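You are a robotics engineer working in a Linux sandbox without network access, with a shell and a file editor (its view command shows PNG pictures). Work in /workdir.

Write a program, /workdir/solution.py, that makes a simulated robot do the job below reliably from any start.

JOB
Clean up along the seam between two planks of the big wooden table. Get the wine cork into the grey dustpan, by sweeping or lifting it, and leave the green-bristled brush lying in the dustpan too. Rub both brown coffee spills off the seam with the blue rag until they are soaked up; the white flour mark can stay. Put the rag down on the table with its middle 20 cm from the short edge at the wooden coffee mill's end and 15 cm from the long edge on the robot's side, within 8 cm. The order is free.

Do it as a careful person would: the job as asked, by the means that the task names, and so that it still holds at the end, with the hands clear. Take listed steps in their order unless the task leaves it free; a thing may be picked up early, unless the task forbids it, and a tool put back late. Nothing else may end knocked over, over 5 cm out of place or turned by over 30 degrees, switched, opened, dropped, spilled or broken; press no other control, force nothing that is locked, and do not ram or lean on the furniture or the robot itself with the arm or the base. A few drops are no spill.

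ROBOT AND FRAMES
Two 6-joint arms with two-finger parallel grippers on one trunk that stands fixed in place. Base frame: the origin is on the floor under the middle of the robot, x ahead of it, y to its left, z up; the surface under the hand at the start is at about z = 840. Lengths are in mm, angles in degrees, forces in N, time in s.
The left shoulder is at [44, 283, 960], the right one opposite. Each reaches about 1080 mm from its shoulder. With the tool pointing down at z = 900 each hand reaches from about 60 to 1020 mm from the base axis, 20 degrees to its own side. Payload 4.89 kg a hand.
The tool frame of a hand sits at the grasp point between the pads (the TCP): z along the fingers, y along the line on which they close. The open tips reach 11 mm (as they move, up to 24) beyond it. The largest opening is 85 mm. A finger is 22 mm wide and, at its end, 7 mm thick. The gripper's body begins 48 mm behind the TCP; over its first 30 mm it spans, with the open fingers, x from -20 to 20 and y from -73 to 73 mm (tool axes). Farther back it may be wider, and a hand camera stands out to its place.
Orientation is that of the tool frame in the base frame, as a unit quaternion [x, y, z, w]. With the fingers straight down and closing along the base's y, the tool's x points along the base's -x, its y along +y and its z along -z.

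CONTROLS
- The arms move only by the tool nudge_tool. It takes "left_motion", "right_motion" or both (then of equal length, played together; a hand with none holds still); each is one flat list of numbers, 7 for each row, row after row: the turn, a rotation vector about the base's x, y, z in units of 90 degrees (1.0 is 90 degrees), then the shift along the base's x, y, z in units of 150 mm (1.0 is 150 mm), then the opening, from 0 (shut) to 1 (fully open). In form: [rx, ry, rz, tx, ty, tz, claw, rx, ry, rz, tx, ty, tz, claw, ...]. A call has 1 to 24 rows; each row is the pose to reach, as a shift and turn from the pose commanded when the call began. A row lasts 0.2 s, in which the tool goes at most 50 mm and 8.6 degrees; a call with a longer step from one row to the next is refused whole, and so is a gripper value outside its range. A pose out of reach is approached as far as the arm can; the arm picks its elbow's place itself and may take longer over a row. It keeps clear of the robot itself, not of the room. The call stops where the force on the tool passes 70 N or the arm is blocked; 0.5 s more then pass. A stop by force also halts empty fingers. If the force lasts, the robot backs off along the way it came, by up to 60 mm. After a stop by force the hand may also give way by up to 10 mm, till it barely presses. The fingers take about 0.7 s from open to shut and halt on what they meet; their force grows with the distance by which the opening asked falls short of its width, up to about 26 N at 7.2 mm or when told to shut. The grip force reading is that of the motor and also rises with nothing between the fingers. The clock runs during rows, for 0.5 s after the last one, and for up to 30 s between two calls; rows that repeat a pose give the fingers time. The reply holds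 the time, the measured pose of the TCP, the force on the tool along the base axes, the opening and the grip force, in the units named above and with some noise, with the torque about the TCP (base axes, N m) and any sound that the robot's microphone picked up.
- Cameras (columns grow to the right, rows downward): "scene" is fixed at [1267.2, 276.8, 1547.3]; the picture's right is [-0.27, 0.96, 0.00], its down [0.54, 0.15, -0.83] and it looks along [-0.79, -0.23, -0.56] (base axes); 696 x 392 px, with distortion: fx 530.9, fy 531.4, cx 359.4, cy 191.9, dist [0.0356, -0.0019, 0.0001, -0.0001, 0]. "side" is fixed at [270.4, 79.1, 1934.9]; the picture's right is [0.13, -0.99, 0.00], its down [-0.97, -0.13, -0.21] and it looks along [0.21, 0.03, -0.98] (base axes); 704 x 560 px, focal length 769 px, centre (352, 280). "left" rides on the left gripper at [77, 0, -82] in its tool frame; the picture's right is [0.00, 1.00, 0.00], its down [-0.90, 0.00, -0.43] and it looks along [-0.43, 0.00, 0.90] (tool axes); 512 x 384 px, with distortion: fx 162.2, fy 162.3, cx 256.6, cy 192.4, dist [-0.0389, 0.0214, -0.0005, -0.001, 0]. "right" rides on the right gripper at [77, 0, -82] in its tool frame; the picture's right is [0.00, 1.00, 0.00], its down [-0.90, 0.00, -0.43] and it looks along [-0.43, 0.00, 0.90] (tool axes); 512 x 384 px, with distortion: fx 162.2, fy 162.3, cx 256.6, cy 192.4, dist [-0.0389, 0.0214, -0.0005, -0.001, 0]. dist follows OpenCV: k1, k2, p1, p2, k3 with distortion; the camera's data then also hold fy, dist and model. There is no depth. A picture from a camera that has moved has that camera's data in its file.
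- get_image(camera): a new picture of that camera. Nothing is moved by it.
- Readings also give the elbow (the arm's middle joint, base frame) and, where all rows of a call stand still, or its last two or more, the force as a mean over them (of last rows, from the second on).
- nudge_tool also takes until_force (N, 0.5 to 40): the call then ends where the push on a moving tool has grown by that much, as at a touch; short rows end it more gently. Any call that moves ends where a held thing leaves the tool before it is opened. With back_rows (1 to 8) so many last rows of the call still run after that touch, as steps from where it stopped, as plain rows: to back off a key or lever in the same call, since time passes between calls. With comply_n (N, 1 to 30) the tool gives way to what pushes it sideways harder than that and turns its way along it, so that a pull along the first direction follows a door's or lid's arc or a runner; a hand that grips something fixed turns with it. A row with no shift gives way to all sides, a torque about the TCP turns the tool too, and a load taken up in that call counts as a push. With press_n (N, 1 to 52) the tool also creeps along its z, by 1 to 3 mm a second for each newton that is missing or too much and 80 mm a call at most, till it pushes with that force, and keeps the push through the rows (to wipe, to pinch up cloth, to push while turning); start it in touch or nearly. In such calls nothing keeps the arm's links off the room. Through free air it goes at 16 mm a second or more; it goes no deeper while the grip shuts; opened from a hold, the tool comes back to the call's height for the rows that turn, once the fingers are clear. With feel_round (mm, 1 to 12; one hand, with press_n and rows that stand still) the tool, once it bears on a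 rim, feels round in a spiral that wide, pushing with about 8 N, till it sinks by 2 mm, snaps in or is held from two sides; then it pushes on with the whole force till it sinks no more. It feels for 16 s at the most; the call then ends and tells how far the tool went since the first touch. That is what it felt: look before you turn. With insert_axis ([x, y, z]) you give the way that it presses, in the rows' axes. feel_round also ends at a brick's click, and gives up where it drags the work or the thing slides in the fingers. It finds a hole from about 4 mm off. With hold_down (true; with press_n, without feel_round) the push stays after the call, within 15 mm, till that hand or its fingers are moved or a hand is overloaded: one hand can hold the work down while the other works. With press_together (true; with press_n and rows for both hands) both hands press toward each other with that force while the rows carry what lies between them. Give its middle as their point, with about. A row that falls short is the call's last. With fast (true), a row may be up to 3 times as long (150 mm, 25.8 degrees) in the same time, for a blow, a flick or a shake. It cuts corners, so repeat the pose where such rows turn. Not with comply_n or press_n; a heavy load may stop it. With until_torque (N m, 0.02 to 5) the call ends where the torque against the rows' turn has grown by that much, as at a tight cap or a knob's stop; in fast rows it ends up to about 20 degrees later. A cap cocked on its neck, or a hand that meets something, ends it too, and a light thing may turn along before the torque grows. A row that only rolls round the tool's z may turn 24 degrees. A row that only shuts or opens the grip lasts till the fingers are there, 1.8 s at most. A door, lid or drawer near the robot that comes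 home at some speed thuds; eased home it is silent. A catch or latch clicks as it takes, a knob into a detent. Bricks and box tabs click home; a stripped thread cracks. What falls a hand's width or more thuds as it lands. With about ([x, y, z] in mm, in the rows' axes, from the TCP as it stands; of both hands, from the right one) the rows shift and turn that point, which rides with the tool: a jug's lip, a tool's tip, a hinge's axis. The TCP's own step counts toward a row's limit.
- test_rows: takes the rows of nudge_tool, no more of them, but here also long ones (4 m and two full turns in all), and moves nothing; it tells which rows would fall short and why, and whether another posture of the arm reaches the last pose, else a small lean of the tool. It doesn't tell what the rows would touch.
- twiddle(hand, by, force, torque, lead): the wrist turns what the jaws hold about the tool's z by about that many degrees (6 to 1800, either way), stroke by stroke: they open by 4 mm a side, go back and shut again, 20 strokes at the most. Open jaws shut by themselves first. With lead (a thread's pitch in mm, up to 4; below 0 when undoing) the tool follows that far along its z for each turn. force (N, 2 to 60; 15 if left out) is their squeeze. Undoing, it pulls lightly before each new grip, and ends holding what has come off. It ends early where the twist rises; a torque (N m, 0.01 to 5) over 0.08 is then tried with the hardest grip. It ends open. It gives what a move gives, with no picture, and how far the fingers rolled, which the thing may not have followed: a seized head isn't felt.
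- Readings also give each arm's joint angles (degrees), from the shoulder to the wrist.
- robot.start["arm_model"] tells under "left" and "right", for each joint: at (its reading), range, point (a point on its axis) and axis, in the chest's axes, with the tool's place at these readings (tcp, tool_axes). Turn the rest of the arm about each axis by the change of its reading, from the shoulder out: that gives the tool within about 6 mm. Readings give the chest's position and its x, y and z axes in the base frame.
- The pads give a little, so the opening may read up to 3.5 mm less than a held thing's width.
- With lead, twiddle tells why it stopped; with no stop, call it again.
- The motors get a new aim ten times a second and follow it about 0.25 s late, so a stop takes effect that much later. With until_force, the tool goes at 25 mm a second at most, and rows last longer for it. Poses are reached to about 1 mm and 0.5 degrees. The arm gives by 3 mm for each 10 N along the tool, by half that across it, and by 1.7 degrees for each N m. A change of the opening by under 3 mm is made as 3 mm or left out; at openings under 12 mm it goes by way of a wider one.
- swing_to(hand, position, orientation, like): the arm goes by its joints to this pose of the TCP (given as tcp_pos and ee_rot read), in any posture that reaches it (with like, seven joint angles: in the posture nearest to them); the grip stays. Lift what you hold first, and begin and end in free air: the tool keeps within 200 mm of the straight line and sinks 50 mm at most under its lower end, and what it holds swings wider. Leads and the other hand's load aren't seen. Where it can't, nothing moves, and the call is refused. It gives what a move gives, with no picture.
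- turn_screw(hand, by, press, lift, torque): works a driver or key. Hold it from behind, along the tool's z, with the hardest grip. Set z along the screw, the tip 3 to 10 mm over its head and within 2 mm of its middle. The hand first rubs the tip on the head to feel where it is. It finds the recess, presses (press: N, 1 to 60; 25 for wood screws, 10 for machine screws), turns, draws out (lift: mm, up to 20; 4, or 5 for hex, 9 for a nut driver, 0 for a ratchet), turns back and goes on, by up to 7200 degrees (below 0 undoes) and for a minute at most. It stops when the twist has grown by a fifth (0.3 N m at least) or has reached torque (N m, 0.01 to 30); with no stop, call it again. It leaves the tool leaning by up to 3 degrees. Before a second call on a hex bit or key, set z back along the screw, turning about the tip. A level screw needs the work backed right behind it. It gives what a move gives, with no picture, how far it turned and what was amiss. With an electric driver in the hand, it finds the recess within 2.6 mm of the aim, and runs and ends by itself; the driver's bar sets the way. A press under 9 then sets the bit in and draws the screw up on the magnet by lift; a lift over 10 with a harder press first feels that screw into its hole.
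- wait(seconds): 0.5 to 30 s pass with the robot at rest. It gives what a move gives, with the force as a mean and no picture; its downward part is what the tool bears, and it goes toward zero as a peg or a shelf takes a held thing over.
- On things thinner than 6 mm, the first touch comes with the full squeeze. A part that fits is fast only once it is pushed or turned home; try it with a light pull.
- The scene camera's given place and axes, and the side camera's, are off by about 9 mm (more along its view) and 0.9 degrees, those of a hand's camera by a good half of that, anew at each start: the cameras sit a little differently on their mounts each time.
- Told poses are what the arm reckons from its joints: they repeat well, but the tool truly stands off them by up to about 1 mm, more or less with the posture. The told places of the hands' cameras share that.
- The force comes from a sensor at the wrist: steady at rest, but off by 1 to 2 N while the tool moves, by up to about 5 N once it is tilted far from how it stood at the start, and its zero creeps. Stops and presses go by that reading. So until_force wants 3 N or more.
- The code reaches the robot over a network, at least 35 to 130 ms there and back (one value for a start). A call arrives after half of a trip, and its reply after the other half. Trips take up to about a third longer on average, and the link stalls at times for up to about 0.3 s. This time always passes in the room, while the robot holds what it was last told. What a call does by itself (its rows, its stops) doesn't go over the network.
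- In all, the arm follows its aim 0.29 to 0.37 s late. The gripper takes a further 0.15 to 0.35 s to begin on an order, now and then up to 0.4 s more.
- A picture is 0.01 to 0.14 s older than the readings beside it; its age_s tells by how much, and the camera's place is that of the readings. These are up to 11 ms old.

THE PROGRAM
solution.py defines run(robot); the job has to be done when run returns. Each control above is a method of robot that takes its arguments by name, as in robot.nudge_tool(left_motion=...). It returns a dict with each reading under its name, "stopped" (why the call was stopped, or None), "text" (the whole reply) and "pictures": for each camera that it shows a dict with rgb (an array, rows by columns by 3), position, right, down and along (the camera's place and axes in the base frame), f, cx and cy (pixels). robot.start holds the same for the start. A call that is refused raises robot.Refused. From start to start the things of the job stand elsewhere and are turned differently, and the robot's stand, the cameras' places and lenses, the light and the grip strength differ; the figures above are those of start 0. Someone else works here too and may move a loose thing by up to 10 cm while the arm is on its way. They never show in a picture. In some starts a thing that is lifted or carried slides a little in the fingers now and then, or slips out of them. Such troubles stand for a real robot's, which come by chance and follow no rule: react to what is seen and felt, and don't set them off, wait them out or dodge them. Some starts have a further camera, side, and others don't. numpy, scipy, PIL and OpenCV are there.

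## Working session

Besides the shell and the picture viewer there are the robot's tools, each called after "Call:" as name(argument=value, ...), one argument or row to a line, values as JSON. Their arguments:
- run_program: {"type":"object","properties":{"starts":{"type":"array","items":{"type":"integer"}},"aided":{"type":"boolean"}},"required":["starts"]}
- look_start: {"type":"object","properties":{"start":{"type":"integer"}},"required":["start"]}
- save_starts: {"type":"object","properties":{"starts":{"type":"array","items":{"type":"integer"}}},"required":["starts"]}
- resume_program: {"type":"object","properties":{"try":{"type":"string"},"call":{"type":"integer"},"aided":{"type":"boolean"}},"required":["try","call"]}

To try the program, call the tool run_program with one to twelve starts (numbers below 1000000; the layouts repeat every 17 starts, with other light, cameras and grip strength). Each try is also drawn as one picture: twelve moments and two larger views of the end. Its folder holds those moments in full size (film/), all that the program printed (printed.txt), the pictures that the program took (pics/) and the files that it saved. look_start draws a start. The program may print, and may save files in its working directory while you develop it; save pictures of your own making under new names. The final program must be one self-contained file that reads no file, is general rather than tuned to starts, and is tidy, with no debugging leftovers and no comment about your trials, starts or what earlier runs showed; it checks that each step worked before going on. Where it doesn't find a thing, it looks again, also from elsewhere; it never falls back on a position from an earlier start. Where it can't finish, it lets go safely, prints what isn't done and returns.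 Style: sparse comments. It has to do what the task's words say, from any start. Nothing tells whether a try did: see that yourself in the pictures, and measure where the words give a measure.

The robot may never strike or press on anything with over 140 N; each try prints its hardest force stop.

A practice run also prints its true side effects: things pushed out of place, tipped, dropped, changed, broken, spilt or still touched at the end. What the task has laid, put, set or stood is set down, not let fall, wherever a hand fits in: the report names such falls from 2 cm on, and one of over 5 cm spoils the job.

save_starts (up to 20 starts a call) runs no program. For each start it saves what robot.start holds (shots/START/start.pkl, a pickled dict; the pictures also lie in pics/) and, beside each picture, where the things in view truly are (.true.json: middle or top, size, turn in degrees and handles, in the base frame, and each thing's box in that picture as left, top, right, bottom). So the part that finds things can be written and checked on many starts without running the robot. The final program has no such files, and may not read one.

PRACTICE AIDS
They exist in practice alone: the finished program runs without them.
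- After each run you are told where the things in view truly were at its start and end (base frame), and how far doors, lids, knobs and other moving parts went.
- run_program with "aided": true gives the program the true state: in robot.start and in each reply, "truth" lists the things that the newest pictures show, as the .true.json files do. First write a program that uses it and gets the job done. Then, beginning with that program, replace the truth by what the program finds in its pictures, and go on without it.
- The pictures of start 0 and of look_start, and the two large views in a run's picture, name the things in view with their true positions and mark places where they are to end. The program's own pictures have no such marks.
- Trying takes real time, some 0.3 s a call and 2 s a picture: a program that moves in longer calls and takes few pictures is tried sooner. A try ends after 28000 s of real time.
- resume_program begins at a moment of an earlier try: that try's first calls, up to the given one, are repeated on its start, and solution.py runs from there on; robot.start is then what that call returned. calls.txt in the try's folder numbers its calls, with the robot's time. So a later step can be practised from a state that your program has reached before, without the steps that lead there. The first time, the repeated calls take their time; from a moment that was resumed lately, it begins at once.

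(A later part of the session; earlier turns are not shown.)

View /workdir/dev/o.png

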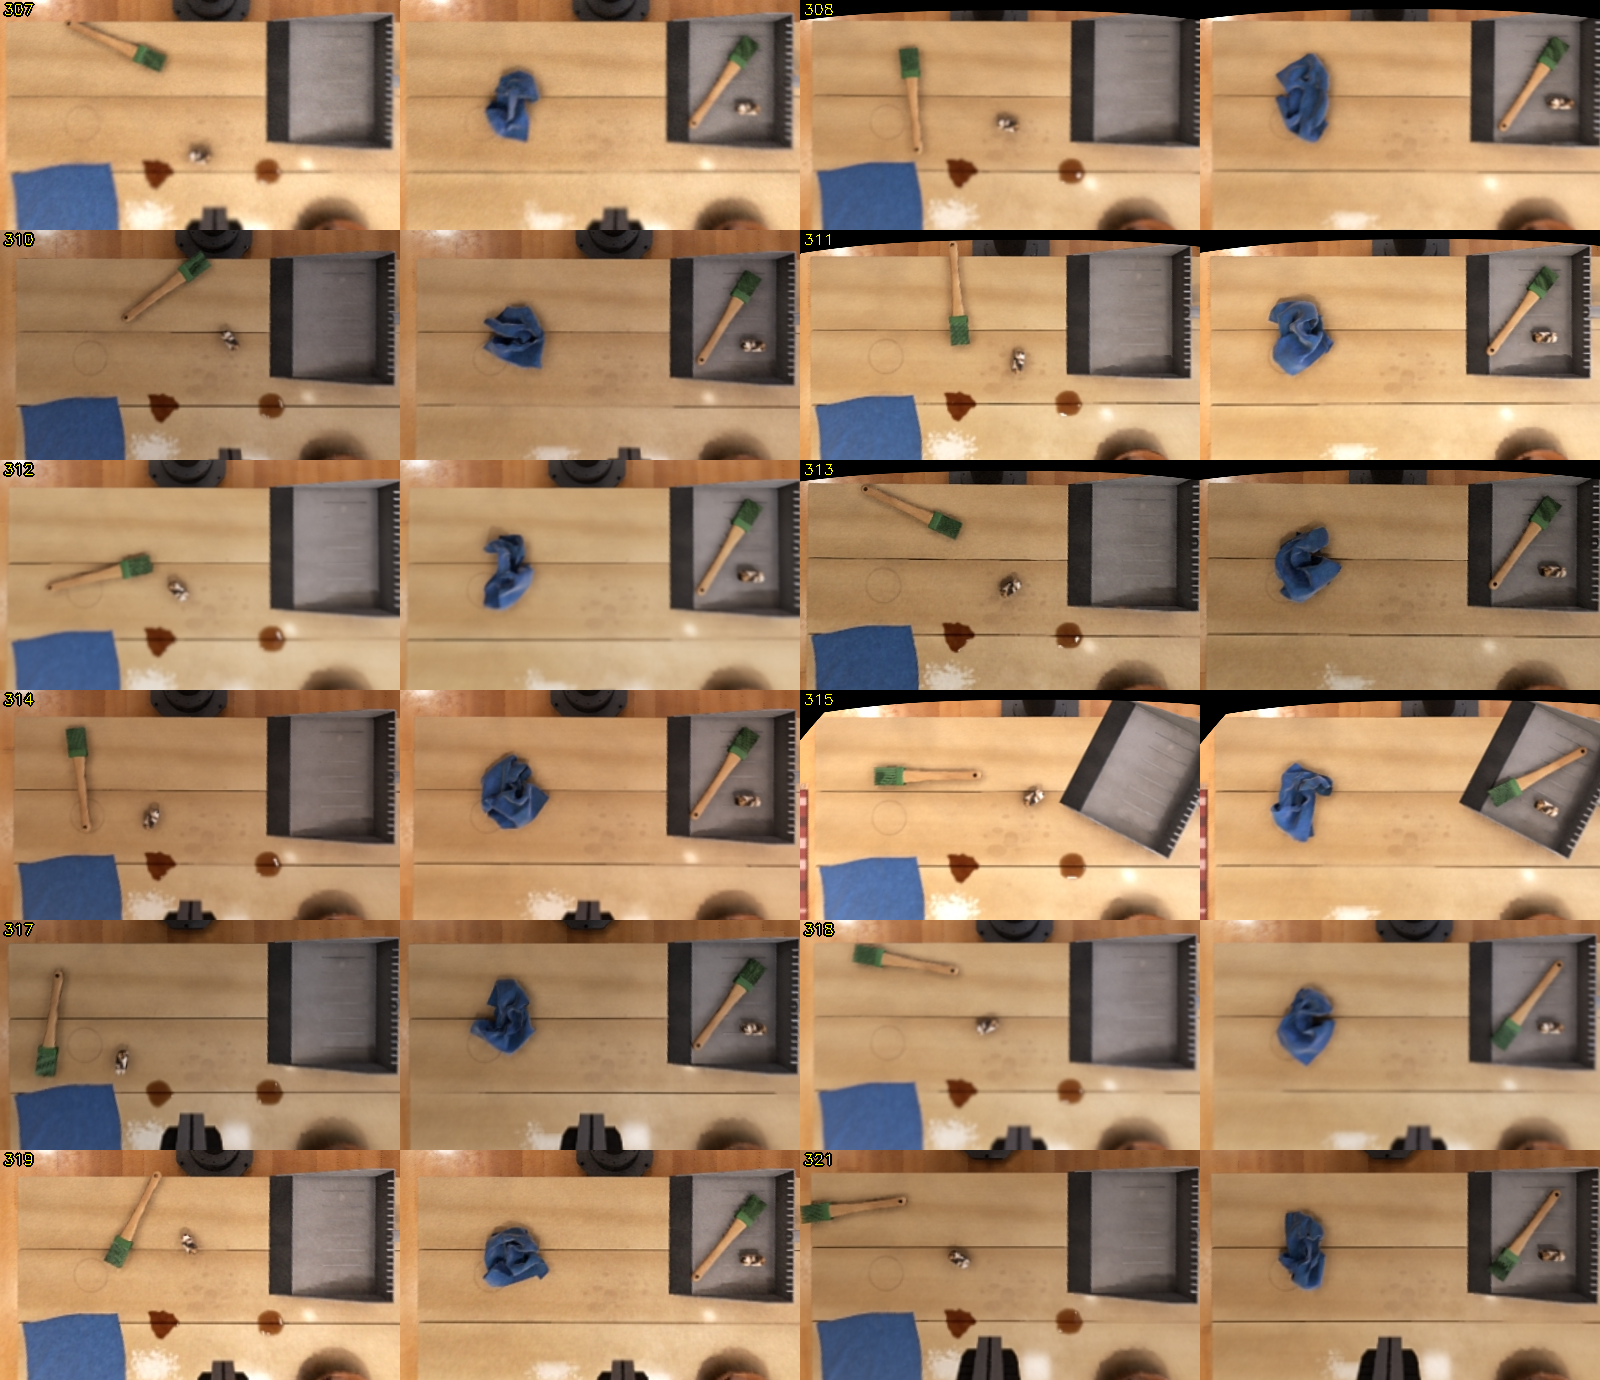

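View /workdir/runs/013_start312/film.png

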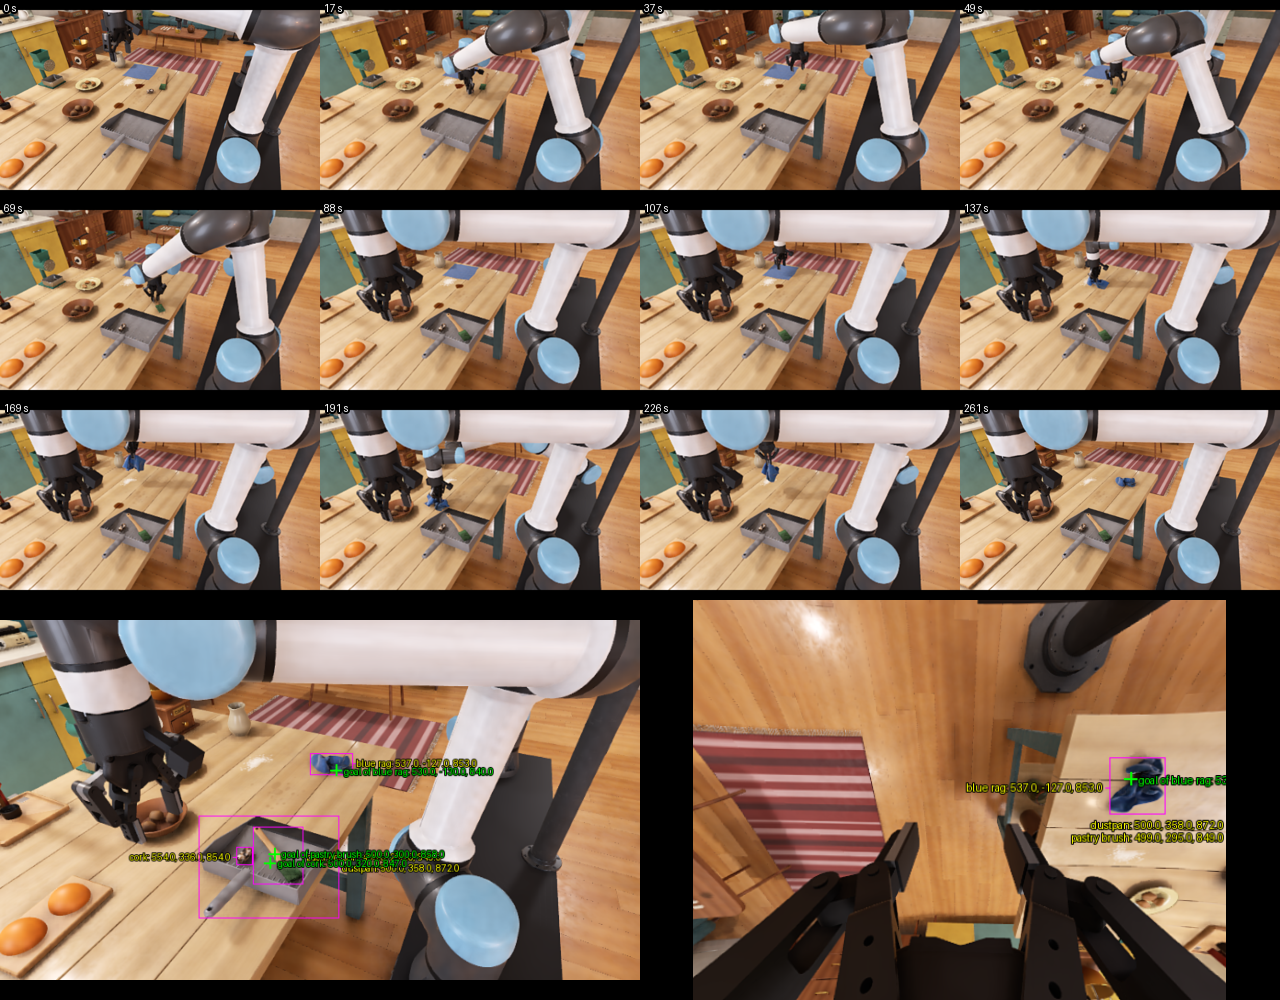

